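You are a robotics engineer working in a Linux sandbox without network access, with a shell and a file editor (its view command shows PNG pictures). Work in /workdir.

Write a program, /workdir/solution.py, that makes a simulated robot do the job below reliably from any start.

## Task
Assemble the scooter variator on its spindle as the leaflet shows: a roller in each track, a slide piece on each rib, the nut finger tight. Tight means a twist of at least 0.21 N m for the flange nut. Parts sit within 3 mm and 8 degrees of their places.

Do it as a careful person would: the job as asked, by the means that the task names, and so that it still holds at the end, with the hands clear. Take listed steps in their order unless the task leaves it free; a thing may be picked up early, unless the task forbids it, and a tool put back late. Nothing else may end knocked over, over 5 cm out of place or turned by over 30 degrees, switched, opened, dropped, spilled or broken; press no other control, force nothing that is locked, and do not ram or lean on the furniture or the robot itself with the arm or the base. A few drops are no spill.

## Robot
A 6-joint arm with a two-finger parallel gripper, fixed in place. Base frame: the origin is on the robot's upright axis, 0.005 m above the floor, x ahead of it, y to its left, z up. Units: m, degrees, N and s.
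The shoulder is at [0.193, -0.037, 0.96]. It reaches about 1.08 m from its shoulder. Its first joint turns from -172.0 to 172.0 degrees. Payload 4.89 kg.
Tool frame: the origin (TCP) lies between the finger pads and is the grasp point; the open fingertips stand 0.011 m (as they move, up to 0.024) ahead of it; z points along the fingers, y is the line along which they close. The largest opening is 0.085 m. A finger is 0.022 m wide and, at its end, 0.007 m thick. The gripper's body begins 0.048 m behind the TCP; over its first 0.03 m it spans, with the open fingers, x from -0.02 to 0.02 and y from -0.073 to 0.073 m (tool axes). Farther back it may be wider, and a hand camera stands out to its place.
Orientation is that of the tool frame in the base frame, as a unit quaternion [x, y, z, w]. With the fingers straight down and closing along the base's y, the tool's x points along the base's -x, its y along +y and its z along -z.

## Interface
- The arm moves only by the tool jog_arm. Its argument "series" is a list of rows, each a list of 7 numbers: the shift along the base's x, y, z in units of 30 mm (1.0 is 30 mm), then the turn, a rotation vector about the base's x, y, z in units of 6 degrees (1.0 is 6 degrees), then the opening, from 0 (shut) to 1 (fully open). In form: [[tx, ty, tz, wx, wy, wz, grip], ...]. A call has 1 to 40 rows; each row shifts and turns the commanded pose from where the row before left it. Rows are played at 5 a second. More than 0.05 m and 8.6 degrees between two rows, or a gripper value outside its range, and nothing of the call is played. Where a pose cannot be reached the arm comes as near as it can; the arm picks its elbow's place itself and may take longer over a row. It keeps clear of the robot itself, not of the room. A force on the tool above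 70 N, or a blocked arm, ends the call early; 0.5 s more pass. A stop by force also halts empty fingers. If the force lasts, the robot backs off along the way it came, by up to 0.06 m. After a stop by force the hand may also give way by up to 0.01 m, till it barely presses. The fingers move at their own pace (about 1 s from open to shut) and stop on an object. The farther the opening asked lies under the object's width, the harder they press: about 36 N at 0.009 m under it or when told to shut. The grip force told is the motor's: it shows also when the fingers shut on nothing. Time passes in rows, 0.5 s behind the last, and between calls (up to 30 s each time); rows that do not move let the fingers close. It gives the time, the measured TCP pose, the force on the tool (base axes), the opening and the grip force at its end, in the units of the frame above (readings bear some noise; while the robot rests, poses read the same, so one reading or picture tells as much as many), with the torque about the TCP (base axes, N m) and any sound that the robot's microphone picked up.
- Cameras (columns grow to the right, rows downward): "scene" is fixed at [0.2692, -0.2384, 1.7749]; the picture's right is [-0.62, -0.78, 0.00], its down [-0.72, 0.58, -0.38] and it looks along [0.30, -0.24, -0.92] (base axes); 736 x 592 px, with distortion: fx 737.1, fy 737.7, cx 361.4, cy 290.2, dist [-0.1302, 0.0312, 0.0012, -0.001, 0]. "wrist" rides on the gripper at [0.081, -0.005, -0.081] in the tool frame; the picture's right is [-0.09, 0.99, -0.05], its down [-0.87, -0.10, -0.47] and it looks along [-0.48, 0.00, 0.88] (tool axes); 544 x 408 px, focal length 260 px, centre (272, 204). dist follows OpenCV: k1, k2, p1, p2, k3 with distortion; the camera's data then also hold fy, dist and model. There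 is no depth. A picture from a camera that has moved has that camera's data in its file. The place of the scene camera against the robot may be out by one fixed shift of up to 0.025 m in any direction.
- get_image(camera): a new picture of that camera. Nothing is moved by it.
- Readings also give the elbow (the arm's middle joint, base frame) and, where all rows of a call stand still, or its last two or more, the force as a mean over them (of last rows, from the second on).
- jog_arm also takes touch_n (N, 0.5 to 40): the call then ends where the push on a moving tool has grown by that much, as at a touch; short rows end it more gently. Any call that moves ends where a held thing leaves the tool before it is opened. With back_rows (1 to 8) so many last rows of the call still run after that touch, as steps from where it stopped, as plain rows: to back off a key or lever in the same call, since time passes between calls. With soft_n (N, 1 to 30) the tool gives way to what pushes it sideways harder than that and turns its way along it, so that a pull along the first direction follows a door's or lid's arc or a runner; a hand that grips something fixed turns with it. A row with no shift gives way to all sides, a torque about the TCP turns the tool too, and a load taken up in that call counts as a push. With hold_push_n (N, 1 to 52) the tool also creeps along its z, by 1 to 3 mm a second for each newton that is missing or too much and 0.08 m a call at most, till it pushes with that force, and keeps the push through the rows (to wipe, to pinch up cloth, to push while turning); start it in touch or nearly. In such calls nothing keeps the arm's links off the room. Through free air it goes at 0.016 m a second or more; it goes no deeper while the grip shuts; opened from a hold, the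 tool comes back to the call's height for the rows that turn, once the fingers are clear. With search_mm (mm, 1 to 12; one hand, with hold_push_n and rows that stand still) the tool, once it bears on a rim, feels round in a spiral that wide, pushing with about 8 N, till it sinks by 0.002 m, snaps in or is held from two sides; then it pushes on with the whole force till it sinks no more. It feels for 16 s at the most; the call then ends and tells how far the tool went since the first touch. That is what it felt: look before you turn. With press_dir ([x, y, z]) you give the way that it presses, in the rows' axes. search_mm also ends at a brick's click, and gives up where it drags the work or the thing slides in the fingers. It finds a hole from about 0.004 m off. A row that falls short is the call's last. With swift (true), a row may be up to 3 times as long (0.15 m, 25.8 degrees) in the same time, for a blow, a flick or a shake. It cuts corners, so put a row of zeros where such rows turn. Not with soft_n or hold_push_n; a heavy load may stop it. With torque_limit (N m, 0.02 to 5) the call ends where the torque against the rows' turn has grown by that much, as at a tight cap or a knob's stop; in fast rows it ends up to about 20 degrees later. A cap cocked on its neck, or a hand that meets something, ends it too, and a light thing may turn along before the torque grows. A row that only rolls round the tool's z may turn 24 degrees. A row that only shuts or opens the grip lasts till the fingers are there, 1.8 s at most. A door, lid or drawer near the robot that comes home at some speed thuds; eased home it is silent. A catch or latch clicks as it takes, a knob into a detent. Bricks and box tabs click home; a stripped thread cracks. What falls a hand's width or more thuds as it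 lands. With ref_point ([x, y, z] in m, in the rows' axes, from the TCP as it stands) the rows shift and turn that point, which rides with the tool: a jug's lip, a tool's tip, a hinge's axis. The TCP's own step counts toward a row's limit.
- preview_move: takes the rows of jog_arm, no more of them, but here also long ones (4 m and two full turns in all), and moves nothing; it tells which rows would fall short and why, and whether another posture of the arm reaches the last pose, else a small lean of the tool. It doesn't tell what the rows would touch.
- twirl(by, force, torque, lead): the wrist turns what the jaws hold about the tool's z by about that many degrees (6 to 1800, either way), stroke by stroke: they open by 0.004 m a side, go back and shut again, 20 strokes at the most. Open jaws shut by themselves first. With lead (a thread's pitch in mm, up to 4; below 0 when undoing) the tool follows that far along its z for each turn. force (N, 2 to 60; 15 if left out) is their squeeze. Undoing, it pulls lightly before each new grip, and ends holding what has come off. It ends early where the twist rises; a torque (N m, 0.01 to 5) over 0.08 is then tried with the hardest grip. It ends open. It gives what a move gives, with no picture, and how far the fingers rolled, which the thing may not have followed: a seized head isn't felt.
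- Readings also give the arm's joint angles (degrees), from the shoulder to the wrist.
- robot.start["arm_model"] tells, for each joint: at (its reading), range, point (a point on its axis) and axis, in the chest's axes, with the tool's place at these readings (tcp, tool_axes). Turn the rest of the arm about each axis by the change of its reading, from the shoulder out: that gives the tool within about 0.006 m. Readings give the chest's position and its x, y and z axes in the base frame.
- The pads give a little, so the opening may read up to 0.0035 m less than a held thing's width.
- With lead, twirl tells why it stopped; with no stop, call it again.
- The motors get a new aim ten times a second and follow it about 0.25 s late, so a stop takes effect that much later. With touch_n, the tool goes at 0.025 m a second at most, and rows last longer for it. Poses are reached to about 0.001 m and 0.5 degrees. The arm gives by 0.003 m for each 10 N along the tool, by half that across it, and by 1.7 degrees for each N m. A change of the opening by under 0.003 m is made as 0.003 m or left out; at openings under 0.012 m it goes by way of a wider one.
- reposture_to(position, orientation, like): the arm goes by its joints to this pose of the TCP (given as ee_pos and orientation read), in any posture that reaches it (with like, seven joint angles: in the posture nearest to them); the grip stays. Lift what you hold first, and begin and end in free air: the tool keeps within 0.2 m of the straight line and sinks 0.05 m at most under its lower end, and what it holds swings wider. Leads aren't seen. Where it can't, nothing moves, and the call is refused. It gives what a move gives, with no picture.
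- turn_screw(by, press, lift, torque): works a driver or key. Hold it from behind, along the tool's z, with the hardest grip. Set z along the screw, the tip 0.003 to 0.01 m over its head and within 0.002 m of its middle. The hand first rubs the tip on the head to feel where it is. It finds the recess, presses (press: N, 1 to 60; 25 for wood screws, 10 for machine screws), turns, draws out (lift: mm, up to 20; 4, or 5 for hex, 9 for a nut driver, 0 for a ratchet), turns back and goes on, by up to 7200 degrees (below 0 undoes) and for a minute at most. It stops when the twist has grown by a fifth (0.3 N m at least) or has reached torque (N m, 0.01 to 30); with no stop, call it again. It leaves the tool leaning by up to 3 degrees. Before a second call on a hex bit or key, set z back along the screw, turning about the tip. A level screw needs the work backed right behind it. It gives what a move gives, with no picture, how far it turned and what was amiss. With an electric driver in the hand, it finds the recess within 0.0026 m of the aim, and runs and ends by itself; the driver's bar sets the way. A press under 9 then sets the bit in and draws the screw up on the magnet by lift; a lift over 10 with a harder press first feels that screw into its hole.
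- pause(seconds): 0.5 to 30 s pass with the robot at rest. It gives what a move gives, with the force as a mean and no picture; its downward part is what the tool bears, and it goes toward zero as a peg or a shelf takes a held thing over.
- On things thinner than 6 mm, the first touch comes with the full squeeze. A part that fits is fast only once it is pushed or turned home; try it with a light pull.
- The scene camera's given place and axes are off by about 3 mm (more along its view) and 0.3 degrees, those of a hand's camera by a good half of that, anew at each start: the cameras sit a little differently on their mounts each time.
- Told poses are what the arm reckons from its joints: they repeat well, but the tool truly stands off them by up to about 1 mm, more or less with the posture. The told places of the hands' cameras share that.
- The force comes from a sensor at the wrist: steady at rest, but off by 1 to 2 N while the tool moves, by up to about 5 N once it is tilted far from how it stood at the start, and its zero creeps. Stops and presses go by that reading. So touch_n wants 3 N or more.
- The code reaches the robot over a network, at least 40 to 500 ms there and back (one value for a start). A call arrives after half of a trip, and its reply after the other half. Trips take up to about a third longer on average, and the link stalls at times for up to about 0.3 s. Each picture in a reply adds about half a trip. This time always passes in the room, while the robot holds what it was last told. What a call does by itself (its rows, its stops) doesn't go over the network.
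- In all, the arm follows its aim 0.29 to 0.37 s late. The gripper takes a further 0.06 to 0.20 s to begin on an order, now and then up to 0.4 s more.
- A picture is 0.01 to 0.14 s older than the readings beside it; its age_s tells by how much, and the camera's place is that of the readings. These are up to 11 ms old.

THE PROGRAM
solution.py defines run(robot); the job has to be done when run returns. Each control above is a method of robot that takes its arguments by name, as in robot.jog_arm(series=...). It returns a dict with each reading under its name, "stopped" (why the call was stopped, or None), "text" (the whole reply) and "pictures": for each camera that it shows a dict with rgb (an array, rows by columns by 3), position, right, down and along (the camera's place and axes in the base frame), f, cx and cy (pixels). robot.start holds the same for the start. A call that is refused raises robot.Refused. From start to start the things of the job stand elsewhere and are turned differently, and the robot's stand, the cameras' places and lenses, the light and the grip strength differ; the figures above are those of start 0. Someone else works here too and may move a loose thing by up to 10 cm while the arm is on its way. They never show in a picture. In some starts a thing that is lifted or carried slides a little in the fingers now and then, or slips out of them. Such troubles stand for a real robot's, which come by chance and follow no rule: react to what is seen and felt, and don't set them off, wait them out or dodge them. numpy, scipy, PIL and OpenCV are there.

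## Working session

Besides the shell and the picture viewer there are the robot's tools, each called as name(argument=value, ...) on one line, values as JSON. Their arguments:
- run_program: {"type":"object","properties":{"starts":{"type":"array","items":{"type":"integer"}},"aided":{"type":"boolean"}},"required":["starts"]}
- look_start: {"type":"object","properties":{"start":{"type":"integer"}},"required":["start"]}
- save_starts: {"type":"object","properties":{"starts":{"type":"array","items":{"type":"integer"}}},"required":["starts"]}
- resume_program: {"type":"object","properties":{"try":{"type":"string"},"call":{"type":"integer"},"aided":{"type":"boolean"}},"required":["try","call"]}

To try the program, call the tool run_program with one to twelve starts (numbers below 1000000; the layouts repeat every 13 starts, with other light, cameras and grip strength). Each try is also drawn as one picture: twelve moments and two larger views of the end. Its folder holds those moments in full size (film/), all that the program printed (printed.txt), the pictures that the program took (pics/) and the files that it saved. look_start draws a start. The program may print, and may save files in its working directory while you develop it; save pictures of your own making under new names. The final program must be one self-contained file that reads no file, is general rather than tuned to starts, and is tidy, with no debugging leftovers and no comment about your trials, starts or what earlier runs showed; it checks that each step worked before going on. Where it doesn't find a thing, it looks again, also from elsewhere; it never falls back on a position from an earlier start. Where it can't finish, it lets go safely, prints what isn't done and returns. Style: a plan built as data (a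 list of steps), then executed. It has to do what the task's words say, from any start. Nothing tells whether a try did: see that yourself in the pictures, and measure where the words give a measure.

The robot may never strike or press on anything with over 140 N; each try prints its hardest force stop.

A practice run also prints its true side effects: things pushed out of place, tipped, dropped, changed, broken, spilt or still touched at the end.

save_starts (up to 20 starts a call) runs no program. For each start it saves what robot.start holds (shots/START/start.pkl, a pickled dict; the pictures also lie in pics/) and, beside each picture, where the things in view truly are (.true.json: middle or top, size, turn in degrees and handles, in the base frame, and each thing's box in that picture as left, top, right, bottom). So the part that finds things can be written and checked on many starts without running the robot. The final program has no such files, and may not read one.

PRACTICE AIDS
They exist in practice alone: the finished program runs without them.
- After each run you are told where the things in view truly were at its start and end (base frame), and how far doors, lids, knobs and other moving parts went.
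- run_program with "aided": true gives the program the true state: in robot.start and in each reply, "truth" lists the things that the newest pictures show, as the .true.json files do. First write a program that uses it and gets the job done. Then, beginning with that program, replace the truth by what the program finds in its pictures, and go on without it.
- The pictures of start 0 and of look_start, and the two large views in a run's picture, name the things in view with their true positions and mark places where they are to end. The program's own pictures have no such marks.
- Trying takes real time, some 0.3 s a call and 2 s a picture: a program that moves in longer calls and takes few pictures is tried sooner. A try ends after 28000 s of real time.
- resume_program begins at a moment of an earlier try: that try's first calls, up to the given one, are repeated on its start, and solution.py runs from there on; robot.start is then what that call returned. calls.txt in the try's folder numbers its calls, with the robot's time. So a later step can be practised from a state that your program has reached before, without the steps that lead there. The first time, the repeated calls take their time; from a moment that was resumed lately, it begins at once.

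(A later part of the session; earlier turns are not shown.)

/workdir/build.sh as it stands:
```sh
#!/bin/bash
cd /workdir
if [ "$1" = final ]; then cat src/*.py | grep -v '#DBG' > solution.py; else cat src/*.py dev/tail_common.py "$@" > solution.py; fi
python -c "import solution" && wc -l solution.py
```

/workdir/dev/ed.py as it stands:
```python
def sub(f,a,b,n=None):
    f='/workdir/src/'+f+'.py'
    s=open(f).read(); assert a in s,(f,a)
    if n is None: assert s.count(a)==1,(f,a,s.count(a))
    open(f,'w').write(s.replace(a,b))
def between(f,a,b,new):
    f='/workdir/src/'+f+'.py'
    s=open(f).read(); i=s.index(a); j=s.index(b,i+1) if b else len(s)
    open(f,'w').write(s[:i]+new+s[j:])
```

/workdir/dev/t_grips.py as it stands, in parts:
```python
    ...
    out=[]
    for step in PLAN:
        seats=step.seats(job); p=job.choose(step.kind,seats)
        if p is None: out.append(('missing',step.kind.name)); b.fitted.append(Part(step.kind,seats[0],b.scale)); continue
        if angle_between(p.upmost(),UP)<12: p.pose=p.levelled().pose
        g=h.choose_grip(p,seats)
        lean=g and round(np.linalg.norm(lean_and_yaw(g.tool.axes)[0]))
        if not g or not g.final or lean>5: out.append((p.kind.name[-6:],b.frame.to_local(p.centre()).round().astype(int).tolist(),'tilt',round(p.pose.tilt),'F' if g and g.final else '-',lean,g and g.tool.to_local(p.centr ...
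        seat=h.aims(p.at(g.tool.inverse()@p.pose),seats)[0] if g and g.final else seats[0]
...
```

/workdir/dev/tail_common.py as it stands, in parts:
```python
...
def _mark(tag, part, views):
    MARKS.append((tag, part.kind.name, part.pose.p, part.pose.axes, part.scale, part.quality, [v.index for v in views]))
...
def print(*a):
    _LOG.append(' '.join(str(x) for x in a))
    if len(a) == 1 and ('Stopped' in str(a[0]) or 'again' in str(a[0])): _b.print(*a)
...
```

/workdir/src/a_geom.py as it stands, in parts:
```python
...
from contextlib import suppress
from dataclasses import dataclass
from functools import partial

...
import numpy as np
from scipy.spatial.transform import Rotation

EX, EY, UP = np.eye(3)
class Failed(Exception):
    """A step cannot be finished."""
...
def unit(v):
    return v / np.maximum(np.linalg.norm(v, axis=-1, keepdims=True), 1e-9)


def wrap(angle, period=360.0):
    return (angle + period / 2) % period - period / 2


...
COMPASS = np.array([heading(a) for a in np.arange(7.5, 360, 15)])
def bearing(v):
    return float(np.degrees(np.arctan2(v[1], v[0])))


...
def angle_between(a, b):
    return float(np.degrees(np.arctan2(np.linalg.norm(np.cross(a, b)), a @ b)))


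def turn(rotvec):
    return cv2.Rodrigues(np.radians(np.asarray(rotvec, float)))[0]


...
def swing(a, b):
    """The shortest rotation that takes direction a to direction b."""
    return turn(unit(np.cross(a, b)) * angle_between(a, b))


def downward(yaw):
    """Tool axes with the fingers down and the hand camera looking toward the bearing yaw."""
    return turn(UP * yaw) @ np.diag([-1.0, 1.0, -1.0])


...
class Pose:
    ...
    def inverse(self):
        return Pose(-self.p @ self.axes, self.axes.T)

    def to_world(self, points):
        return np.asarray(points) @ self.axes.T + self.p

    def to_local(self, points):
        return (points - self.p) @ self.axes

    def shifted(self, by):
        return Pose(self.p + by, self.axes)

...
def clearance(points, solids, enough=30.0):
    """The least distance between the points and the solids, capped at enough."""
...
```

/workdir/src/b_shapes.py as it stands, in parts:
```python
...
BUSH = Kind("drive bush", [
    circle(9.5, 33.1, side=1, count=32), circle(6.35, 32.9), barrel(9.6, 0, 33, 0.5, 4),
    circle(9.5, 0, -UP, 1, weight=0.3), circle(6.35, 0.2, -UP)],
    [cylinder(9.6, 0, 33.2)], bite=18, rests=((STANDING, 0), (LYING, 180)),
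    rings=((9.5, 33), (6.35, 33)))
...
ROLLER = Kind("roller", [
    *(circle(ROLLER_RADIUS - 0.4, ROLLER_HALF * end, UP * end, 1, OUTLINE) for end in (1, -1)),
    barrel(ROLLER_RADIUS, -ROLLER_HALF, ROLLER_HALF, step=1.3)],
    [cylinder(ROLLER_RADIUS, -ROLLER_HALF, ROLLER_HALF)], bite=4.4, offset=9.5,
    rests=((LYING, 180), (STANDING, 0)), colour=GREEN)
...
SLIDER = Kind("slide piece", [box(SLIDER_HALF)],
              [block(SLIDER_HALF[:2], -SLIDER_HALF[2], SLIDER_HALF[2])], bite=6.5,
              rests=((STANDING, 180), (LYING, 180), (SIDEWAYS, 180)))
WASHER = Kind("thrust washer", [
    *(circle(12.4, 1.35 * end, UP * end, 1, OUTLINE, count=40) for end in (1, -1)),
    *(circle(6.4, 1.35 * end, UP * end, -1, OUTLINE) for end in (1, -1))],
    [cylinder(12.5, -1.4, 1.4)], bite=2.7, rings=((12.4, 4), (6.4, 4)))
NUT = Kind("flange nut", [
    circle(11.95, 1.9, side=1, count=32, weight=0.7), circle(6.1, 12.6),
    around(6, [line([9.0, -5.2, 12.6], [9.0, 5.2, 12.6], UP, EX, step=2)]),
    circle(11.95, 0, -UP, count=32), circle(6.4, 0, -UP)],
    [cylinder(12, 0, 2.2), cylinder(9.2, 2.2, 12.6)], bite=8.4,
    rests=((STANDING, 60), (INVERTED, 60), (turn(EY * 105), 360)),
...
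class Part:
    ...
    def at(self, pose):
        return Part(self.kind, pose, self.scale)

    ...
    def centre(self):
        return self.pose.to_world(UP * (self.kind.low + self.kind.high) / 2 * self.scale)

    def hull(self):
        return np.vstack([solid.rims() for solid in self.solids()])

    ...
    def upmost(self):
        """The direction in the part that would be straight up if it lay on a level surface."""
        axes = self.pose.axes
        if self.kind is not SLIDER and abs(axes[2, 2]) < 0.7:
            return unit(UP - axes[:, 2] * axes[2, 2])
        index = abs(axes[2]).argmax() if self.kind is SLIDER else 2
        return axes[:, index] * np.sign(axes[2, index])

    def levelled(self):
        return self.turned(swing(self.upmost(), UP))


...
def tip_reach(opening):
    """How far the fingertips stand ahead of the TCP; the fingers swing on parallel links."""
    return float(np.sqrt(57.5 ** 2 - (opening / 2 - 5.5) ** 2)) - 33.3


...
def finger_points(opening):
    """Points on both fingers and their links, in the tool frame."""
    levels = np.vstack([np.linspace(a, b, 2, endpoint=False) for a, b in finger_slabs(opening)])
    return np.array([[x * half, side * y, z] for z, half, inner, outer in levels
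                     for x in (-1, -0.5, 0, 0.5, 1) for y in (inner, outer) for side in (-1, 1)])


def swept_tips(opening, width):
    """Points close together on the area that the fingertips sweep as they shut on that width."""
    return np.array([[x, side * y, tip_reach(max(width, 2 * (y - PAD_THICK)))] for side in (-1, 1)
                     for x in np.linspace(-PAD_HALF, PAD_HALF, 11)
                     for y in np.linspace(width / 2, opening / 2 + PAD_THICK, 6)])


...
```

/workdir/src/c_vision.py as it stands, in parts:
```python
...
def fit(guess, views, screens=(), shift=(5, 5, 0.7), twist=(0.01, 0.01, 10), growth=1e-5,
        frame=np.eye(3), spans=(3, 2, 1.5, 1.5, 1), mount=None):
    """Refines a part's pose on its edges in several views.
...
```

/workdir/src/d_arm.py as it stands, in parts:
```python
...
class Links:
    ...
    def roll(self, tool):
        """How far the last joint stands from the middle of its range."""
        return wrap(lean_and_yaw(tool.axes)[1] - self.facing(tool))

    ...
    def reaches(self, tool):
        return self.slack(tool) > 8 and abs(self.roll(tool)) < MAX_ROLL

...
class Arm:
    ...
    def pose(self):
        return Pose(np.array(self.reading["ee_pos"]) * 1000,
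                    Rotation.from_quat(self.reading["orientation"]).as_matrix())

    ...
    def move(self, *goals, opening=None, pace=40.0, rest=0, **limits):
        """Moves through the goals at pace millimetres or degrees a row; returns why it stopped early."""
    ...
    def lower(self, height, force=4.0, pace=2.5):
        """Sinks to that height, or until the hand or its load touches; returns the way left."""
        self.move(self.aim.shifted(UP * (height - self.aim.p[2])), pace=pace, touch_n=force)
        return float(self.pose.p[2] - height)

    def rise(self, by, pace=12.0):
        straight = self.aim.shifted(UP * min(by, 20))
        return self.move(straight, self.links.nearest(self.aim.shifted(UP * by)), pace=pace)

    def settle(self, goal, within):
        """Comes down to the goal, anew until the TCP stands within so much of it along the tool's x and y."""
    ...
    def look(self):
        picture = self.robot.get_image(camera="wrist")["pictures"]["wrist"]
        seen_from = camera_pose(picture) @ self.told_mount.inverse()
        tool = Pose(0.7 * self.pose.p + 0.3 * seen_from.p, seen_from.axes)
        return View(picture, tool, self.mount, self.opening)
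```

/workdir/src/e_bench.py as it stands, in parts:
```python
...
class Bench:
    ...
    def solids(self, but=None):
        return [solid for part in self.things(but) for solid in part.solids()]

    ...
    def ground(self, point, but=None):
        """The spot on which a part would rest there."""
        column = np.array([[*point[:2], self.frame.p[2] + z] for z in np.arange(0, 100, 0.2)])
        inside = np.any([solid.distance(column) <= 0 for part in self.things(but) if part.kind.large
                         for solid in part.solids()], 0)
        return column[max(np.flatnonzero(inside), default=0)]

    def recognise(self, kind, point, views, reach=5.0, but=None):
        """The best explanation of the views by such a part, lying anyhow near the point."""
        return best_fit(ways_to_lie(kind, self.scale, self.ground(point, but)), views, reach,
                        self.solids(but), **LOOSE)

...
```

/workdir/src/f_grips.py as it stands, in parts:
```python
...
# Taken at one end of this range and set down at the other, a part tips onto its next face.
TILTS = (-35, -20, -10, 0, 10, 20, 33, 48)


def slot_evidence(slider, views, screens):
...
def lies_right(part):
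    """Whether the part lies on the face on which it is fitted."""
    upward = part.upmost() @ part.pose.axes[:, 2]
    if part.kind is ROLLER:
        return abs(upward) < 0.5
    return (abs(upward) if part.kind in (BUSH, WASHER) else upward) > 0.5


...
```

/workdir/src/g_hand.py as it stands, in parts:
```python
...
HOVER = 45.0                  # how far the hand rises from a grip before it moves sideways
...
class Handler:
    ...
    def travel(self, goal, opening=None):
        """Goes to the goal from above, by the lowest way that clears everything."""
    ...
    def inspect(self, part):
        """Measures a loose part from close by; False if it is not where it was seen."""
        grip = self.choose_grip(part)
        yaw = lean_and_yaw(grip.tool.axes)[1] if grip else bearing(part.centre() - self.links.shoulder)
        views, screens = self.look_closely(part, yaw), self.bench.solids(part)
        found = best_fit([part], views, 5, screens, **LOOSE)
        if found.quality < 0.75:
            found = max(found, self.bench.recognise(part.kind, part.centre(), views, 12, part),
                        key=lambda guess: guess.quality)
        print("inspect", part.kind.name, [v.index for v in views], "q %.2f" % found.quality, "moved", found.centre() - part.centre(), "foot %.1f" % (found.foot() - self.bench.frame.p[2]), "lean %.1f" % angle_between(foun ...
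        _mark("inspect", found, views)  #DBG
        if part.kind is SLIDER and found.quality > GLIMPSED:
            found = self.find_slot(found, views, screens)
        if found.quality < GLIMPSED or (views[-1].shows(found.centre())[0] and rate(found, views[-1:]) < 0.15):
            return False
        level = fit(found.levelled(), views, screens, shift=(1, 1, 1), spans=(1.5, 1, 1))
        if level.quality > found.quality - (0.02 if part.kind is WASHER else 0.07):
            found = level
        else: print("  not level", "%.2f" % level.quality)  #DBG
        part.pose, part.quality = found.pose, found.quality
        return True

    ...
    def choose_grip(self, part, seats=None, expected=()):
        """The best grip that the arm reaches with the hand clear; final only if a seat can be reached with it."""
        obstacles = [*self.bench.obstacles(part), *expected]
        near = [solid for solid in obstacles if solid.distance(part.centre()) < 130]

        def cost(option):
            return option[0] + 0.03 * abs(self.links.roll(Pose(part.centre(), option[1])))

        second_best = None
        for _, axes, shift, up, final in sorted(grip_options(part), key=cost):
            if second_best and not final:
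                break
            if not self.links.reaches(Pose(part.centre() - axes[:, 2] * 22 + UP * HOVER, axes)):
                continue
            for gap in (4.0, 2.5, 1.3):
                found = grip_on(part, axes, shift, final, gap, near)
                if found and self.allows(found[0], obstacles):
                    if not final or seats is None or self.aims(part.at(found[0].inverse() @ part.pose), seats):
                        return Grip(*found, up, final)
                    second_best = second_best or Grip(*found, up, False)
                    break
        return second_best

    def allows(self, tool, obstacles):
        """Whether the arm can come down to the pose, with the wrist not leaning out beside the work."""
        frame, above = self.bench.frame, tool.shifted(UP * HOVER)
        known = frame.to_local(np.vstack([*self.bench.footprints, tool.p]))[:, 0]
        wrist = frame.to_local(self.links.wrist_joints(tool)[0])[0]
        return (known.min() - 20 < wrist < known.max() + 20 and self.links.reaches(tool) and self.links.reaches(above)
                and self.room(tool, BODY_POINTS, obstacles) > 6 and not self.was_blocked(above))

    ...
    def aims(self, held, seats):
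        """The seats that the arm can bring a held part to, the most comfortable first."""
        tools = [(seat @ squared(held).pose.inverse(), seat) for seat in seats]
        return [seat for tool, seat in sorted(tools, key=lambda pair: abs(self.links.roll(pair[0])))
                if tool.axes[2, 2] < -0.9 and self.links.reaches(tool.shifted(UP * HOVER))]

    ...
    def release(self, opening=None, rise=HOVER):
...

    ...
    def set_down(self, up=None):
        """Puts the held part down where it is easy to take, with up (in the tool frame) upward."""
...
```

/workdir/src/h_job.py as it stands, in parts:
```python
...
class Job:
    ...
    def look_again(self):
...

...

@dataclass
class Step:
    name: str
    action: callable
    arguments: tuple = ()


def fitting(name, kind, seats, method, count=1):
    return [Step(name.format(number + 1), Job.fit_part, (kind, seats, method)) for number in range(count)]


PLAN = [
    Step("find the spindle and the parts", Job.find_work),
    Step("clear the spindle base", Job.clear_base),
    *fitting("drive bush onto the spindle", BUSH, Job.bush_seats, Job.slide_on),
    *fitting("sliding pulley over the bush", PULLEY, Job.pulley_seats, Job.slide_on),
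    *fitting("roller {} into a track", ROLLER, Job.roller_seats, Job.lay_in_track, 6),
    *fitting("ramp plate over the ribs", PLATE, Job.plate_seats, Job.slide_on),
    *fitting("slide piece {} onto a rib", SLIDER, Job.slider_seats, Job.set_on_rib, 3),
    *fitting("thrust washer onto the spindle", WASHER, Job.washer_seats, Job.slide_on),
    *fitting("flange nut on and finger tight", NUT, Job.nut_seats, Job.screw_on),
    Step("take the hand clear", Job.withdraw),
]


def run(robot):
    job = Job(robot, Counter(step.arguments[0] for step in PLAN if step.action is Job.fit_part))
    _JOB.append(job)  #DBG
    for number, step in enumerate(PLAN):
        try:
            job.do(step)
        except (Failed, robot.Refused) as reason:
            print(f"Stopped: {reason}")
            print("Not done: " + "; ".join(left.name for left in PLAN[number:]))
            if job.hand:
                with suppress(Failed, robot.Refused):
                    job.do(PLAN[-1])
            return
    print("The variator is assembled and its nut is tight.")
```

run_program(starts=[8,12,3], aided=true)

```text
start 8: the program ran to its end; ended at 368 s after 219 calls; force stops 0; side effects: none; picture: runs/015_start8/film.png
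truly, at the start (base frame, m): steel drive bush middle [0.315, 0.598, 0.752], turned -74.0 degrees; sliding pulley middle [0.123, 0.493, 0.754], turned 177.0 degrees; green roller middle [0.212, 0.553, 0.743], turned -59.0 degrees; green roller middle [0.128, 0.768, 0.743], turned 38.0 degrees; green roller middle [0.247, 0.579, 0.743], turned -94.0 degrees; green roller middle [0.406, 0.875, 0.743], turned 148.0 degrees; green roller middle [0.329, 0.794, 0.753], turned -76.0 degrees; green roller middle [0.259, 0.627, 0.743], turned 5.0 degrees; gold ramp plate middle [-0.007, 0.565, 0.742], turned 37.0 degrees; white slide piece middle [0.129, 0.594, 0.749], turned -21.0 degrees; white slide piece middle [0.072, 0.708, 0.743], turned 178.0 degrees; white slide piece middle [0.31, 0.919, 0.743], turned -80.0 degrees; black thrust washer middle [0.268, 0.732, 0.749], turned 40.0 degrees; flange nut middle [0.452, 0.829, 0.742], turned 164.0 degrees
truly, at the end (base frame, m): steel drive bush middle [0.315, 0.598, 0.752], turned -74.0 degrees; sliding pulley middle [0.123, 0.493, 0.754], turned 177.0 degrees; green roller middle [0.212, 0.553, 0.743], turned -59.0 degrees; green roller middle [0.247, 0.579, 0.743], turned -94.0 degrees; green roller middle [0.406, 0.875, 0.743], turned 148.0 degrees; green roller middle [0.325, 0.734, 0.753], turned -106.0 degrees; green roller middle [0.259, 0.627, 0.743], turned 5.0 degrees; gold ramp plate middle [-0.007, 0.565, 0.742], turned 37.0 degrees; white slide piece middle [0.129, 0.594, 0.749], turned -21.0 degrees; white slide piece middle [0.072, 0.708, 0.743], turned 178.0 degrees; white slide piece middle [0.31, 0.919, 0.743], turned -80.0 degrees; black thrust washer middle [0.263, 0.711, 0.747], turned 55.0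 degrees; flange nut middle [0.452, 0.829, 0.742], turned 164.0 degrees; scooter variator leaflet middle [-0.013, 0.854, 0.862], turned 63.0 degrees
97, in do
    return step.action(self, *step.arguments)
           ~~~~~~~~~~~^^^^^^^^^^^^^^^^^^^^^^^
  File "solution.py", line 1423, in find_work
    _after_survey(self)  #DBG
    ~~~~~~~~~~~~~^^^^^^
  File "solution.py", line 1916, in _after_survey
    raise SystemError('done')
SystemError: done

start 12: the program ran to its end; ended at 338 s after 221 calls; force stops 0; side effects: none; picture: runs/015_start12/film.png
truly, at the start (base frame, m): steel drive bush middle [0.762, -0.033, 0.766], turned -61.0 degrees; sliding pulley middle [0.705, 0.481, 0.768], turned 100.0 degrees; green roller middle [0.909, 0.014, 0.756], turned -167.0 degrees; green roller middle [0.636, 0.026, 0.756], turned 21.0 degrees; green roller middle [0.877, 0.226, 0.756], turned 108.0 degrees; green roller middle [0.883, 0.544, 0.756], turned 49.0 degrees; green roller middle [0.857, 0.266, 0.767], turned 119.0 degrees; green roller middle [0.804, 0.271, 0.762], turned -89.0 degrees; gold ramp plate middle [0.809, 0.434, 0.755], turned -103.0 degrees; white slide piece middle [0.83, 0.221, 0.767], turned 60.0 degrees; white slide piece middle [0.628, 0.356, 0.757], turned 115.0 degrees; white slide piece middle [0.629, 0.112, 0.757], turned -73.0 degrees; black thrust washer middle [0.827, 0.179, 0.763], turned -62.0 degrees; flange nut middle [0.709, 0.296, 0.755], turned -163.0 degrees
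truly, at the end (base frame, m): sliding pulley middle [0.705, 0.481, 0.768], turned 100.0 degrees; green roller middle [0.909, 0.014, 0.756], turned -167.0 degrees; green roller middle [0.636, 0.026, 0.756], turned 21.0 degrees; green roller middle [0.877, 0.226, 0.756], turned 108.0 degrees; green roller middle [0.883, 0.544, 0.756], turned 49.0 degrees; green roller middle [0.857, 0.266, 0.767], turned 119.0 degrees; green roller middle [0.804, 0.271, 0.762], turned -89.0 degrees; gold ramp plate middle [0.809, 0.434, 0.755], turned -103.0 degrees; white slide piece middle [0.831, 0.222, 0.767], turned 60.0 degrees; white slide piece middle [0.628, 0.356, 0.757], turned 115.0 degrees; white slide piece middle [0.629, 0.112, 0.757], turned -73.0 degrees; black thrust washer middle [0.817, 0.183, 0.762], turned -39.0 degrees; flange nut middle [0.709, 0.296, 0.755], turned -163.0 degrees; scooter variator leaflet middle [1.076, 0.281, 0.877], turned -105.0 degrees
97, in do
    return step.action(self, *step.arguments)
           ~~~~~~~~~~~^^^^^^^^^^^^^^^^^^^^^^^
  File "solution.py", line 1423, in find_work
    _after_survey(self)  #DBG
    ~~~~~~~~~~~~~^^^^^^
  File "solution.py", line 1916, in _after_survey
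    raise SystemError('done')
SystemError: done

start 3: the program ran to its end; ended at 392 s after 219 calls; force stops 1, the hardest at 70 N; side effects: none; picture: runs/015_start3/film.png
truly, at the start (base frame, m): steel drive bush middle [0.696, 0.168, 0.761], turned -45.0 degrees; sliding pulley middle [0.629, 0.222, 0.764], turned 151.0 degrees; green roller middle [0.719, -0.013, 0.762], turned 49.0 degrees; green roller middle [0.62, -0.136, 0.752], turned -49.0 degrees; green roller middle [0.703, -0.156, 0.752], turned -19.0 degrees; green roller middle [0.872, -0.157, 0.752], turned 28.0 degrees; green roller middle [0.874, 0.196, 0.752], turned -44.0 degrees; green roller middle [0.686, 0.068, 0.752], turned 174.0 degrees; gold ramp plate middle [0.855, 0.305, 0.751], turned 137.0 degrees; white slide piece middle [0.658, 0.134, 0.752], turned -35.0 degrees; white slide piece middle [0.78, 0.254, 0.752], turned 41.0 degrees; white slide piece middle [0.917, 0.156, 0.752], turned 104.0 degrees; black thrust washer middle [0.714, -0.102, 0.757], turned -87.0 degrees; flange nut middle [0.612, 0.083, 0.75], turned -162.0 degrees
truly, at the end (base frame, m): steel drive bush middle [0.696, 0.168, 0.761], turned -45.0 degrees; sliding pulley middle [0.629, 0.222, 0.764], turned 151.0 degrees; green roller middle [0.719, -0.012, 0.762], turned 50.0 degrees; green roller middle [0.62, -0.136, 0.752], turned -49.0 degrees; green roller middle [0.703, -0.156, 0.752], turned -19.0 degrees; green roller middle [0.872, -0.157, 0.752], turned 28.0 degrees; green roller middle [0.874, 0.196, 0.752], turned -44.0 degrees; green roller middle [0.686, 0.068, 0.752], turned 174.0 degrees; gold ramp plate middle [0.855, 0.305, 0.751], turned 137.0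 degrees; white slide piece middle [0.658, 0.134, 0.752], turned -35.0 degrees; white slide piece middle [0.78, 0.254, 0.752], turned 41.0 degrees; white slide piece middle [0.917, 0.156, 0.752], turned 104.0 degrees; black thrust washer middle [0.709, -0.045, 0.755], turned -87.0 degrees; flange nut middle [0.612, 0.083, 0.75], turned -162.0 degrees; scooter variator leaflet middle [1.055, 0.072, 0.878], turned -105.0 degrees
97, in do
    return step.action(self, *step.arguments)
           ~~~~~~~~~~~^^^^^^^^^^^^^^^^^^^^^^^
  File "solution.py", line 1423, in find_work
    _after_survey(self)  #DBG
    ~~~~~~~~~~~~~^^^^^^
  File "solution.py", line 1916, in _after_survey
    raise SystemError('done')
SystemError: done
```

```bash
cd /workdir && for s in 8 12 3; do echo == $s; grep -E "EXP|board|^base" runs/015_start$s/log.txt | cut -c1-120; done
```

```text
== 8
base [152.64 642.83 734.33] scale 0.9910 q 0.75 dz -1.38 spindle top [-0.23  0.07  0.06] tilt 0.16
board top 9.96
EXP h None under 3 lean 12 touch 0.1 z 0.1 0.8 F 0.3 0.3 2.5 w 23.4 23.4 gf 17 12
EXP h 0.5 under 3 lean 6 touch 0.9 z 0.9 2.5 F 0.8 0.5 2.5 w 22.4 21.7 gf 2 15
EXP h 1.0 under 3 lean 6 touch 0.9 z 1.9 2.4 F 0.5 -0.4 1.1 w 22.0 21.7 gf 0 18
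EXP h 1.6 under 3 lean 12 touch 0.0 z 1.9 3.7 F -0.3 -1.0 0.1 w 21.7 21.7 gf 0 21
EXP h 2.2 under 3 lean 5 touch 0.3 z 2.0 2.9 F 0.7 -0.5 1.7 w 21.7 21.7 gf 0 24
EXP h None under 25 lean 10 touch 0.9 z 0.9 0.5 F 0.0 0.0 -0.2 w 0.0 0.0 gf 24 27
EXP h 1.0 under 25 lean 4 touch 0.1 z 1.1 2.9 F 0.9 0.5 4.2 w 0.0 0.0 gf 21 38
EXP h 1.6 under 25 lean 3 touch 0.3 z 2.0 3.2 F 0.1 -0.5 2.1 w 0.0 0.0 gf 21 41
EXP h None under 1.5 lean 4 touch 0.1 z 0.1 0.5 F 0.2 0.2 1.0 w 23.4 23.4 gf 0 44
EXP h 1.0 under 1.5 lean 3 touch -0.1 z 1.3 1.4 F 1.0 0.7 0.5 w 23.4 23.4 gf 1 47
EXP h -1 under 3 lean 4 touch 0.0 z 0.0 0.8 F 0.3 2.6 4.9 w 23.4 23.4 gf 18 50
== 12
base [805.45 323.54 748.28] scale 1.0260 q 0.85 dz -0.32 spindle top [-0.05 -0.07 -0.05] tilt 0.09
board top 9.24
EXP h None under 3 lean 9 touch 0.1 z 0.1 1.0 F -0.6 -0.6 1.6 w 25.2 25.2 gf 20 12
EXP h 0.5 under 3 lean 8 touch 0.2 z 0.2 3.3 F 0.0 -0.2 0.0 w 22.4 22.4 gf 0 15
EXP h 1.0 under 3 lean 8 touch 0.2 z 1.4 2.7 F -0.3 -0.5 3.3 w 23.6 23.2 gf 2 18
EXP h 1.6 under 3 lean 8 touch 0.4 z 2.0 3.2 F -0.7 -1.1 1.7 w 22.8 22.8 gf 0 21
EXP h 2.2 under 3 lean 7 touch 0.0 z 1.8 3.1 F -0.4 -0.6 2.1 w 22.4 22.4 gf 0 24
EXP h None under 25 lean 7 touch 0.2 z 0.2 3.8 F 1.1 1.1 7.6 w 0.0 0.0 gf 70 27
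EXP h 0.5 under 25 lean 6 touch 0.3 z 0.4 1.1 F 0.1 -0.3 1.1 w 25.2 25.2 gf 80 30
EXP h 1.0 under 25 lean 5 touch 0.6 z 1.8 3.8 F 0.0 -0.5 3.1 w 0.0 0.0 gf 70 33
EXP h 1.6 under 25 lean 5 touch 0.4 z 1.5 3.8 F 0.7 0.1 4.1 w 0.0 0.0 gf 69 36
EXP h None under 1.5 lean 5 touch -0.7 z -0.7 -0.2 F 0.0 0.0 1.3 w 24.4 24.4 gf 0 39
EXP h 1.0 under 1.5 lean 5 touch 0.9 z 1.8 2.0 F -0.5 -0.9 -1.0 w 23.6 23.6 gf 0 42
EXP h -1 under 3 lean 5 touch 0.6 z 0.5 1.2 F 1.0 3.5 6.1 w 24.4 24.4 gf 20 45
== 3
base [781.82 135.12 743.35] scale 1.0335 q 0.86 dz 0.50 spindle top [0.08 0.13 0.01] tilt 0.11
board top 9.84
EXP h None under 3 lean 9 touch -0.4 z -0.4 1.4 F 0.3 0.3 1.9 w 22.8 22.5 gf 1 12
EXP h 0.5 under 3 lean 10 touch 0.4 z 0.4 2.0 F -0.4 -0.5 2.7 w 22.5 22.5 gf 0 15
EXP h 1.0 under 3 lean 12 touch -0.8 z 0.5 0.6 F 0.4 -0.2 0.0 w 24.9 24.9 gf 17 18
EXP h 1.6 under 3 lean 8 touch -0.0 z 1.3 2.7 F 0.2 -0.2 2.3 w 22.8 22.8 gf 0 21
EXP h 2.2 under 3 lean 7 touch -0.1 z 1.8 3.8 F 1.5 0.7 -0.3 w 23.1 23.1 gf 0 24
EXP h None under 25 lean 7 touch -0.4 z -0.4 0.7 F 0.2 0.2 2.4 w 25.2 25.2 gf 58 27
EXP h 0.5 under 25 lean 7 touch 0.2 z 0.2 1.3 F 0.1 0.4 1.9 w 25.2 25.2 gf 58 30
EXP h 1.6 under 25 lean 3 touch 0.4 z 1.4 3.3 F -0.2 -0.3 3.3 w 0.0 0.0 gf 47 41
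EXP h None under 1.5 lean 0 touch -0.2 z -0.2 0.0 F 0.6 0.6 0.3 w 24.9 24.9 gf 4 44
EXP h 1.0 under 1.5 lean 3 touch -0.2 z 1.2 1.2 F 0.5 0.3 0.0 w 24.0 24.0 gf 0 47
EXP h -1 under 3 lean 2 touch 0.5 z 0.4 2.4 F -0.7 1.8 4.9 w 22.5 20.4 gf 10 50
```

```bash
cd /workdir && grep -B3 -A3 "STOP" runs/015_start3/log.txt | cut -c1-170 | head -20; cd dev && python - <<'E'
from ed import *
between('f_grips','@dataclass\nclass Grip','','''@dataclass
class Grip:
    cost: float
    axes: np.ndarray          # of the tool
    shift: float              # of the pads' middle from the part's, along the tool's x
    bite: float               # how far the fingertips go down over the part
    up: np.ndarray            # the direction in the part that is to be up when it is set down
    final: bool               # whether the part can be fitted from this grip
    tool: Pose = None
    opening: float = None     # on the way down


def washer_grips(washer):
    """So thin a part is pinched with both fingertips on the ground, best where they get under it."""
    return [Grip(abs(shift) + 12 * (not deeper), downward(yaw), shift, WASHER.bite + deeper, UP, True)
            for yaw in range(0, 360, 5) for shift in SHIFTS for deeper in (1.0, 0)]


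def grip_options(part):
    """Ways to hold a part: to fit it, to tip it onto another face, or just to move it."""
    kind, up, axis = part.kind, part.upmost(), part.pose.axes[:, 2]
    level, on_end, right = swing(UP, up), abs(up @ axis) > 0.5, lies_right(part)
    square = bearing(level.T @ (part.pose.axes[:, 0] if on_end else axis))
    options, rims = washer_grips(part) if kind is WASHER else [], part.solids()[-1].rims()
    for yaw, tilt in itertools.product(range(0, 360, 15), TILTS):
        skew, crosswise = 0.0, False
        if kind is NUT and on_end:
            skew = abs(wrap(yaw - 90, 60))
        elif kind is SLIDER or not on_end:
            skew = abs(wrap(yaw, 90))
            crosswise = (abs(wrap(yaw, 180)) > 45) != (kind is ROLLER)
        axes = level @ downward(square + yaw) @ turn(EY * tilt)
        cost, then_up = 0.5 * skew + 0.4 * abs(90 - angle_between(axes[:, 1], UP)), up
        if right:
            cost += 0.4 * abs(tilt)
            if not (skew or crosswise or kind is WASHER) and (kind is ROLLER or not tilt):
                options += [Grip(cost, axes, shift, kind.bite, up, True) for shift in {kind.offset, -kind.offset}]
            cost += 30
        elif tilt in (TILTS[0], TILTS[-1]):
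            then_up = turn(axes[:, 1] * np.copysign(np.ptp(TILTS), tilt)) @ up
            if not on_end and (abs(then_up @ axis) if kind is BUSH else then_up @ axis) < 0.9:
                continue
            cost += skew
        else:
            cost += 0.4 * abs(tilt) + 40 + 10 * crosswise
        bite = kind.bite if right and not (tilt or kind is ROLLER) else np.ptp(rims @ up) / 2 + 3.5
        options += [Grip(cost + 1.2 * abs(shift), axes, shift, bite, then_up, False) for shift in SHIFTS]
    return options


def placed_grip(part, grip, gap, obstacles):
    """The grip with the tool's pose and opening, as deep as the obstacles allow, or None."""
    rims, axes = part.solids()[-1].rims(), grip.axes
    opening = np.ptp((rims if lies_right(part) else part.hull()) @ axes[:, 1]) + 2 * gap
    depth = grip.bite * part.scale - np.ptp(rims @ part.upmost()) / 2
    tool = Pose(rims.mean(0) + axes @ [grip.shift, 0, depth - tip_reach(np.ptp(rims @ axes[:, 1]))], axes)
    fingers = tool.to_world(np.vstack([finger_points(opening), swept_tips(opening, opening - 2 * gap)]))
    spare, most = (0.1, 0.6) if part.kind is WASHER and grip.final else (0.9, min(0.7 * (grip.bite - 3), 7))
    for lift in np.linspace(0, most, 7):
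        room = clearance(fingers + UP * lift, obstacles, 2)
        if room >= spare:
            return replace(grip, tool=tool.shifted(UP * lift), opening=opening)
        if room + most - lift < spare:
            break
    return None

''')
sub('f_grips','TILTS = (-35, -20, -10, 0, 10, 20, 33, 48)\n','TILTS = (-35, -20, -10, 0, 10, 20, 33, 48)\nSHIFTS = (0, -4, 4, -7, 7)\n')
sub('a_geom','import dataclass\n','import dataclass, replace\n')
between('g_hand','''
        def cost(option)''','    def allows','''        second_best = None
        for option in sorted(grip_options(part),
                             key=lambda g: g.cost + 0.03 * abs(self.links.roll(Pose(part.pose.p, g.axes)))):
            if second_best and not option.final:
                break
            if not self.links.reaches(Pose(part.centre() - option.axes[:, 2] * 22 + UP * HOVER, option.axes)):
                continue
            grip = next(filter(None, (placed_grip(part, option, gap, near) for gap in (4.0, 2.5, 1.3))), None)
            if grip and self.allows(grip.tool, obstacles):
                if not grip.final or seats is None or self.aims(part.at(grip.tool.inverse() @ part.pose), seats):
                    return grip
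                second_best = second_best or replace(grip, final=False)
        return second_best

''')
sub('e_bench','''    def recognise(self''','''    def bedded(self, washer):
        """The washer as it would rest there on the fixed things: pictures tell its height and lean less well."""
        spots = np.vstack([COMPASS * radius for radius in np.linspace(7, WASHER.radius, 5) * self.scale])
        heights = [self.ground(washer.pose.p + spot, washer)[2] for spot in spots]
        x, y, z = linprog(UP, -(spots + UP), np.negative(heights), bounds=(None, None)).x
        return washer.at(Pose([*washer.pose.p[:2], z + WASHER.high * self.scale], swing(UP, unit(np.array([-x, -y, 1])))))

    def recognise(self''')
sub('a_geom','from scipy.spatial','from scipy.optimize import linprog\nfrom scipy.spatial')
sub('g_hand','''        level = fit(found.levelled(), views, screens, shift=(1, 1, 1), spans=(1.5, 1, 1))
        if level.quality > found.quality - (0.02 if part.kind is WASHER else 0.07):
''','''        level, height = (self.bench.bedded(found), 0.01) if part.kind is WASHER else (found.levelled(), 1)
        level = fit(level, views, screens, shift=(1, 1, height), spans=(1.5, 1, 1))
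        if part.kind is WASHER: print("  bedded", level.pose.p - found.pose.p, level.upmost() @ self.bench.frame.axes, found.upmost() @ self.bench.frame.axes, "%.2f" % level.quality, self.bench.fixed[-1].pose.to_local(level.pose.p))  #DBG
        if level.quality > found.quality - 0.07:
''')
E
cat > tail_washer.py <<'E'
def _after_survey(job):
    arm, hand, bench = job.arm, job.hand, job.bench
    z0 = bench.frame.p[2]; print('board top %.2f' % (bench.fixed[1].pose.p[2] + 10 * bench.fixed[1].scale - z0))
    for n, (push, under) in enumerate(((6, 25), (6, 4), (12, 25), (0, 25), (6, 25)) + ((6, 25), (3, 25), (12, 25), (0, 25), (6, 4), (0, 4)) * 2):
        part = next(p for p in bench.loose if p.kind is WASHER)
        if not hand.inspect(part):
            job.look_again(); continue
        grip = hand.choose_grip(part)
        hand.travel(grip.tool.shifted(UP * HOVER), grip.opening); arm.grip(grip.opening)
        arm.settle(grip.tool.shifted(UP * 6), 0.5)
        f0 = arm.reading['ft_force'][2]
        left = arm.lower(grip.tool.p[2] - 5, 3, 1) - 5
        z = arm.pose.p[2] - grip.tool.p[2]
        if push:
            arm.move(rest=5, hold_push_n=push); z = arm.pose.p[2] - grip.tool.p[2]
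        f2 = arm.reading['ft_force'][2]
        arm.move(opening=max(0, 25 * part.scale - under), rest=5, **(dict(hold_push_n=push) if push else {}))
        w = arm.opening; f3 = arm.reading['ft_force'][2]; gf = arm.reading['grasp_force']; z3 = arm.pose.p[2] - grip.tool.p[2]
        v = arm.look()
        arm.rise(10); w2 = arm.opening
        print('EXP push', push, 'under', under, 'bite %.1f shift %d touch %.1f z %.1f %.1f' % (grip.bite, grip.shift, left, z, z3), 'F %.1f %.1f' % (f2 - f0, f3 - f0), 'w %.1f %.1f gf %.0f' % (w, w2, gf), v.index)
        _mark('pick', part, [v])
        if n == 4 and w2 > 23:
            hand.held = part.at(v.tool.inverse() @ part.pose); bench.loose.remove(part); arm.rise(35); hand.set_down(); continue
        arm.lower(arm.aim.p[2] - 9); hand.release(grip.opening)
    raise Failed('done')
E
cd ..; sed -i 's/^            print("Not done/            print("Not done/' src/h_job.py; ./build.sh dev/tail_washer.py; cd dev; python t_grips.py 1 7
```

```text
EXP h 1.6 under 3 lean 8 touch -0.0 z 1.3 2.7 F 0.2 -0.2 2.3 w 22.8 22.8 gf 0 21
inspect thrust washer [22, 23] q 0.73 moved [-1.04 -1.71 -0.14] foot 10.7 lean 7.1 tilt 7
  not level 0.61
   STOP stopped in row 2: the force on the tool passed its limit at 70 N (the readings are from after the stop); the c 193.2
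EXP h 2.2 under 3 lean 7 touch -0.1 z 1.8 3.8 F 1.5 0.7 -0.3 w 23.1 23.1 gf 0 24
inspect thrust washer [25, 26] q 0.76 moved [-0.4   3.5  -0.27] foot 10.5 lean 6.7 tilt 7
  not level 0.64
--
stock [] 14 of 14
inspect thrust washer [39, 40] q 0.80 moved [ 0.03  0.12 -0.03] foot 9.5 lean 2.5 tilt 3
  not level 0.77
   STOP stopped in row 2: the held thing left the tool; the commanded pose is now the measured one 306.3
EXP h 1.6 under 25 lean 3 touch 0.4 z 1.4 3.3 F -0.2 -0.3 3.3 w 0.0 0.0 gf 47 41
inspect thrust washer [42, 43] q 0.77 moved [ 1.7  -8.71  0.27] foot 10.0 lean 1.7 tilt 2
EXP h None under 1.5 lean 0 touch -0.2 z -0.2 0.0 F 0.6 0.6 0.3 w 24.9 24.9 gf 4 44
--
EXP h 1.0 under 1.5 lean 3 touch -0.2 z 1.2 1.2 F 0.5 0.3 0.0 w 24.0 24.0 gf 0 47
inspect thrust washer [48, 49] q 0.76 moved [ 0.27  0.58 -0.3 ] foot 10.0 lean 2.5 tilt 2
  not level 0.74
   STOP stopped in row 2: the held thing left the tool; the commanded pose is now the measured one 386.4
1935 solution.py
stock [] 14 of 14Traceback (most recent call last):
  File "/workdir/dev/t_grips.py", line 10, in <module>
    seats=step.seats(job); p=job.choose(step.kind,seats)
          ^^^^^^^^^^
AttributeError: 'Step' object has no attribute 'seats'
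```

```bash
cd /workdir/dev && sed -i 's/    for step in PLAN:/    for step in PLAN[2:-1]:\n        step.kind,step.seats=step.arguments[:2]/; s/if angle_between(p.upmost(),UP)<12: p.pose=p.levelled().pose/p.pose=(b.bedded(p) if p.kind is WASHER else p.levelled()).pose/; s/or lean>5:/or lean>5 or p.kind is WASHER:/' t_grips.py && (python t_grips.py 0 1 2 3 4 5 6 > /tmp/a.txt 2>&1 &  python t_grips.py 7 8 9 10 11 12 > /tmp/b.txt 2>&1; wait; cat /tmp/a.txt /tmp/b.txt | grep -v "^stock")
```

```text
0 13.9 2.7 [(washer, [197, -36, 13], tilt, 7, F, 0, [0, 0, 21])]
1 14.0 3.7 [(washer, [224, -14, 13], tilt, 10, F, 0, [0, 0, 23])]
2 13.9 3.2 [(roller, [-148, 28, 10], tilt, 0, -, 35, [2, 0, 23]), ( piece, [-42, -47, 14], tilt, 0, -, 10, [-3, 0, 24]), (washer, [215, -38, 13], tilt, 6, F, 0, [0, 0, 21])]
3 13.6 2.9 [(washer, [246, -28, 13], tilt, 7, F, 0, [-4, 0, 21])]
4 13.6 9.1 [(roller, [270, 83, 8], tilt, 0, -, 35, [1, 0, 22]), ( piece, [-3, 55, 14], tilt, 0, -, 10, [7, 0, 20]), (washer, [233, -33, 13], tilt, 8, F, 0, [0, 0, 23])]
5 13.1 7.2 [(roller, [220, 108, 7], tilt, 90, F, 10, [-10, 0, 27]), (roller, [-19, 53, 13], tilt, 90, -, None, None), ( plate, [-178, 56, 6], tilt, 0, -, 20, [1, 0, 22]), (washer, [161, 1, 12], tilt, 6, F, 0, [0, 0, 21])]
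6 12.0 3.4 [(roller, [227, 164, 8], tilt, 90, F, 10, [-9, 0, 27]), ( plate, [-162, 36, 6], tilt, 0, -, 10, [0, 0, 22]), (washer, [201, 23, 13], tilt, 9, F, 0, [0, 0, 23])]
7 14.2 3.3 [(roller, [-32, 48, 14], tilt, 90, F, 10, [9, 0, 27]), (washer, [149, -5, 13], tilt, 8, F, 0, [7, 0, 21])]
8 14.5 4.9 [(roller, [341, -54, 7], tilt, 90, -, 10, [0, 0, 21]), ( plate, [-161, 76, 6], tilt, 0, -, 10, [0, 0, 22]), ( piece, [-53, -12, 14], tilt, 0, -, 10, [-7, 0, 21]), ( piece, [314, 48, 8], tilt, 0, -, 10, [0, 0, 21]), (washer, [142, -34, 13], tilt, 8, F, 0, [-7, 0, 22]), (ge nut, [333, -119, 6], tilt, 0, -, 10, [0, 0, 22])]
9 14.2 4.0 [( piece, [25, -119, 6], tilt, 90, -, 0, [0, 0, 20]), (washer, [206, -35, 13], tilt, 7, F, 0, [-7, 0, 21])]
10 13.8 6.8 [(roller, [-27, -46, 13], tilt, 90, -, 10, [-6, 0, 25]), (washer, [147, 18, 12], tilt, 7, F, 0, [0, 0, 22])]
11 13.4 3.8 [(roller, [48, 35, 14], tilt, 90, -, 10, [3, 0, 25]), ( plate, [-168, 89, 7], tilt, 0, -, 10, [0, 0, 22]), (washer, [216, -39, 12], tilt, 6, F, 0, [-4, 0, 21])]
12 13.4 3.8 [(roller, [-222, 77, 8], tilt, 90, F, 20, [-10, 0, 27]), (roller, [52, 0, 14], tilt, 90, F, 10, [-9, 0, 27]), (washer, [143, 23, 13], tilt, 9, F, 0, [0, 0, 23])]
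```

run_program(starts=[8,12,3], aided=true)

```text
start 8: the program ran to its end; ended at 167 s after 92 calls; force stops 0; side effects: none; picture: runs/016_start8/film.png
truly, at the start (base frame, m): steel drive bush middle [0.315, 0.598, 0.752], turned -74.0 degrees; sliding pulley middle [0.123, 0.493, 0.754], turned 177.0 degrees; green roller middle [0.212, 0.553, 0.743], turned -59.0 degrees; green roller middle [0.128, 0.768, 0.743], turned 38.0 degrees; green roller middle [0.247, 0.579, 0.743], turned -94.0 degrees; green roller middle [0.406, 0.875, 0.743], turned 148.0 degrees; green roller middle [0.329, 0.794, 0.753], turned -76.0 degrees; green roller middle [0.259, 0.627, 0.743], turned 5.0 degrees; gold ramp plate middle [-0.007, 0.565, 0.742], turned 37.0 degrees; white slide piece middle [0.129, 0.594, 0.749], turned -21.0 degrees; white slide piece middle [0.072, 0.708, 0.743], turned 178.0 degrees; white slide piece middle [0.31, 0.919, 0.743], turned -80.0 degrees; black thrust washer middle [0.268, 0.732, 0.749], turned 40.0 degrees; flange nut middle [0.452, 0.829, 0.742], turned 164.0 degrees
truly, at the end (base frame, m): steel drive bush middle [0.315, 0.598, 0.752], turned -74.0 degrees; sliding pulley middle [0.123, 0.493, 0.754], turned 177.0 degrees; green roller middle [0.212, 0.553, 0.743], turned -59.0 degrees; green roller middle [0.128, 0.768, 0.743], turned 38.0 degrees; green roller middle [0.247, 0.579, 0.743], turned -94.0 degrees; green roller middle [0.406, 0.875, 0.743], turned 148.0 degrees; green roller middle [0.329, 0.794, 0.753], turned -76.0 degrees; green roller middle [0.259, 0.627, 0.743], turned 5.0 degrees; gold ramp plate middle [-0.007, 0.565, 0.742], turned 37.0 degrees; white slide piece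 middle [0.129, 0.594, 0.749], turned -21.0 degrees; white slide piece middle [0.072, 0.708, 0.743], turned 178.0 degrees; white slide piece middle [0.31, 0.919, 0.743], turned -80.0 degrees; black thrust washer middle [0.267, 0.73, 0.758], turned 60.0 degrees; flange nut middle [0.452, 0.829, 0.742], turned 164.0 degrees; scooter variator leaflet middle [-0.013, 0.854, 0.862], turned 63.0 degrees
action(self, *step.arguments)
           ~~~~~~~~~~~^^^^^^^^^^^^^^^^^^^^^^^
  File "solution.py", line 1437, in find_work
    _after_survey(self)  #DBG
    ~~~~~~~~~~~~~^^^^^^
  File "solution.py", line 1914, in _after_survey
    part = next(p for p in bench.loose if p.kind is WASHER)
StopIteration

start 12: the program ran to its end; ended at 490 s after 286 calls; force stops 0; side effects: none; picture: runs/016_start12/film.png
truly, at the start (base frame, m): steel drive bush middle [0.762, -0.033, 0.766], turned -61.0 degrees; sliding pulley middle [0.705, 0.481, 0.768], turned 100.0 degrees; green roller middle [0.909, 0.014, 0.756], turned -167.0 degrees; green roller middle [0.636, 0.026, 0.756], turned 21.0 degrees; green roller middle [0.877, 0.226, 0.756], turned 108.0 degrees; green roller middle [0.883, 0.544, 0.756], turned 49.0 degrees; green roller middle [0.857, 0.266, 0.767], turned 119.0 degrees; green roller middle [0.804, 0.271, 0.762], turned -89.0 degrees; gold ramp plate middle [0.809, 0.434, 0.755], turned -103.0 degrees; white slide piece middle [0.83, 0.221, 0.767], turned 60.0 degrees; white slide piece middle [0.628, 0.356, 0.757], turned 115.0 degrees; white slide piece middle [0.629, 0.112, 0.757], turned -73.0 degrees; black thrust washer middle [0.827, 0.179, 0.763], turned -62.0 degrees; flange nut middle [0.709, 0.296, 0.755], turned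 -163.0 degrees
truly, at the end (base frame, m): steel drive bush middle [0.762, -0.033, 0.766], turned -61.0 degrees; sliding pulley middle [0.705, 0.481, 0.768], turned 100.0 degrees; green roller middle [0.909, 0.014, 0.756], turned -167.0 degrees; green roller middle [0.636, 0.026, 0.756], turned 21.0 degrees; green roller middle [0.877, 0.226, 0.756], turned 108.0 degrees; green roller middle [0.883, 0.544, 0.756], turned 49.0 degrees; green roller middle [0.857, 0.266, 0.767], turned 119.0 degrees; green roller middle [0.804, 0.271, 0.762], turned -89.0 degrees; gold ramp plate middle [0.809, 0.434, 0.755], turned -103.0 degrees; white slide piece middle [0.83, 0.221, 0.767], turned 60.0 degrees; white slide piece middle [0.628, 0.356, 0.757], turned 115.0 degrees; white slide piece middle [0.629, 0.112, 0.757], turned -73.0 degrees; black thrust washer middle [0.769, 0.027, 0.75], turned 35.0 degrees; flange nut middle [0.709, 0.296, 0.755], turned -163.0 degrees; scooter variator leaflet middle [1.076, 0.281, 0.877], turned -105.0 degrees
Stopped: done

start 3: the program ran to its end; ended at 485 s after 264 calls; force stops 0; side effects: none; picture: runs/016_start3/film.png
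truly, at the start (base frame, m): steel drive bush middle [0.696, 0.168, 0.761], turned -45.0 degrees; sliding pulley middle [0.629, 0.222, 0.764], turned 151.0 degrees; green roller middle [0.719, -0.013, 0.762], turned 49.0 degrees; green roller middle [0.62, -0.136, 0.752], turned -49.0 degrees; green roller middle [0.703, -0.156, 0.752], turned -19.0 degrees; green roller middle [0.872, -0.157, 0.752], turned 28.0 degrees; green roller middle [0.874, 0.196, 0.752], turned -44.0 degrees; green roller middle [0.686, 0.068, 0.752], turned 174.0 degrees; gold ramp plate middle [0.855, 0.305, 0.751], turned 137.0 degrees; white slide piece middle [0.658, 0.134, 0.752], turned -35.0 degrees; white slide piece middle [0.78, 0.254, 0.752], turned 41.0 degrees; white slide piece middle [0.917, 0.156, 0.752], turned 104.0 degrees; black thrust washer middle [0.714, -0.102, 0.757], turned -87.0 degrees; flange nut middle [0.612, 0.083, 0.75], turned -162.0 degrees
truly, at the end (base frame, m): steel drive bush middle [0.696, 0.168, 0.761], turned -45.0 degrees; sliding pulley middle [0.629, 0.222, 0.764], turned 151.0 degrees; green roller middle [0.719, -0.013, 0.762], turned 49.0 degrees; green roller middle [0.62, -0.136, 0.752], turned -49.0 degrees; green roller middle [0.703, -0.156, 0.752], turned -19.0 degrees; green roller middle [0.872, -0.157, 0.752], turned 28.0 degrees; green roller middle [0.874, 0.196, 0.752], turned -44.0 degrees; green roller middle [0.686, 0.068, 0.752], turned 174.0 degrees; gold ramp plate middle [0.855, 0.305, 0.751], turned 137.0 degrees; white slide piece middle [0.658, 0.134, 0.752], turned -35.0 degrees; white slide piece middle [0.78, 0.254, 0.752], turned 41.0 degrees; white slide piece middle [0.917, 0.156, 0.752], turned 104.0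 degrees; black thrust washer middle [0.874, -0.033, 0.745], turned -85.0 degrees; flange nut middle [0.612, 0.083, 0.75], turned -162.0 degrees; scooter variator leaflet middle [1.055, 0.072, 0.878], turned -105.0 degrees
", line 1437, in find_work
    _after_survey(self)  #DBG
    ~~~~~~~~~~~~~^^^^^^
  File "solution.py", line 1918, in _after_survey
    hand.travel(grip.tool.shifted(UP * HOVER), grip.opening); arm.grip(grip.opening)
                ^^^^^^^^^
AttributeError: 'NoneType' object has no attribute 'tool'
```

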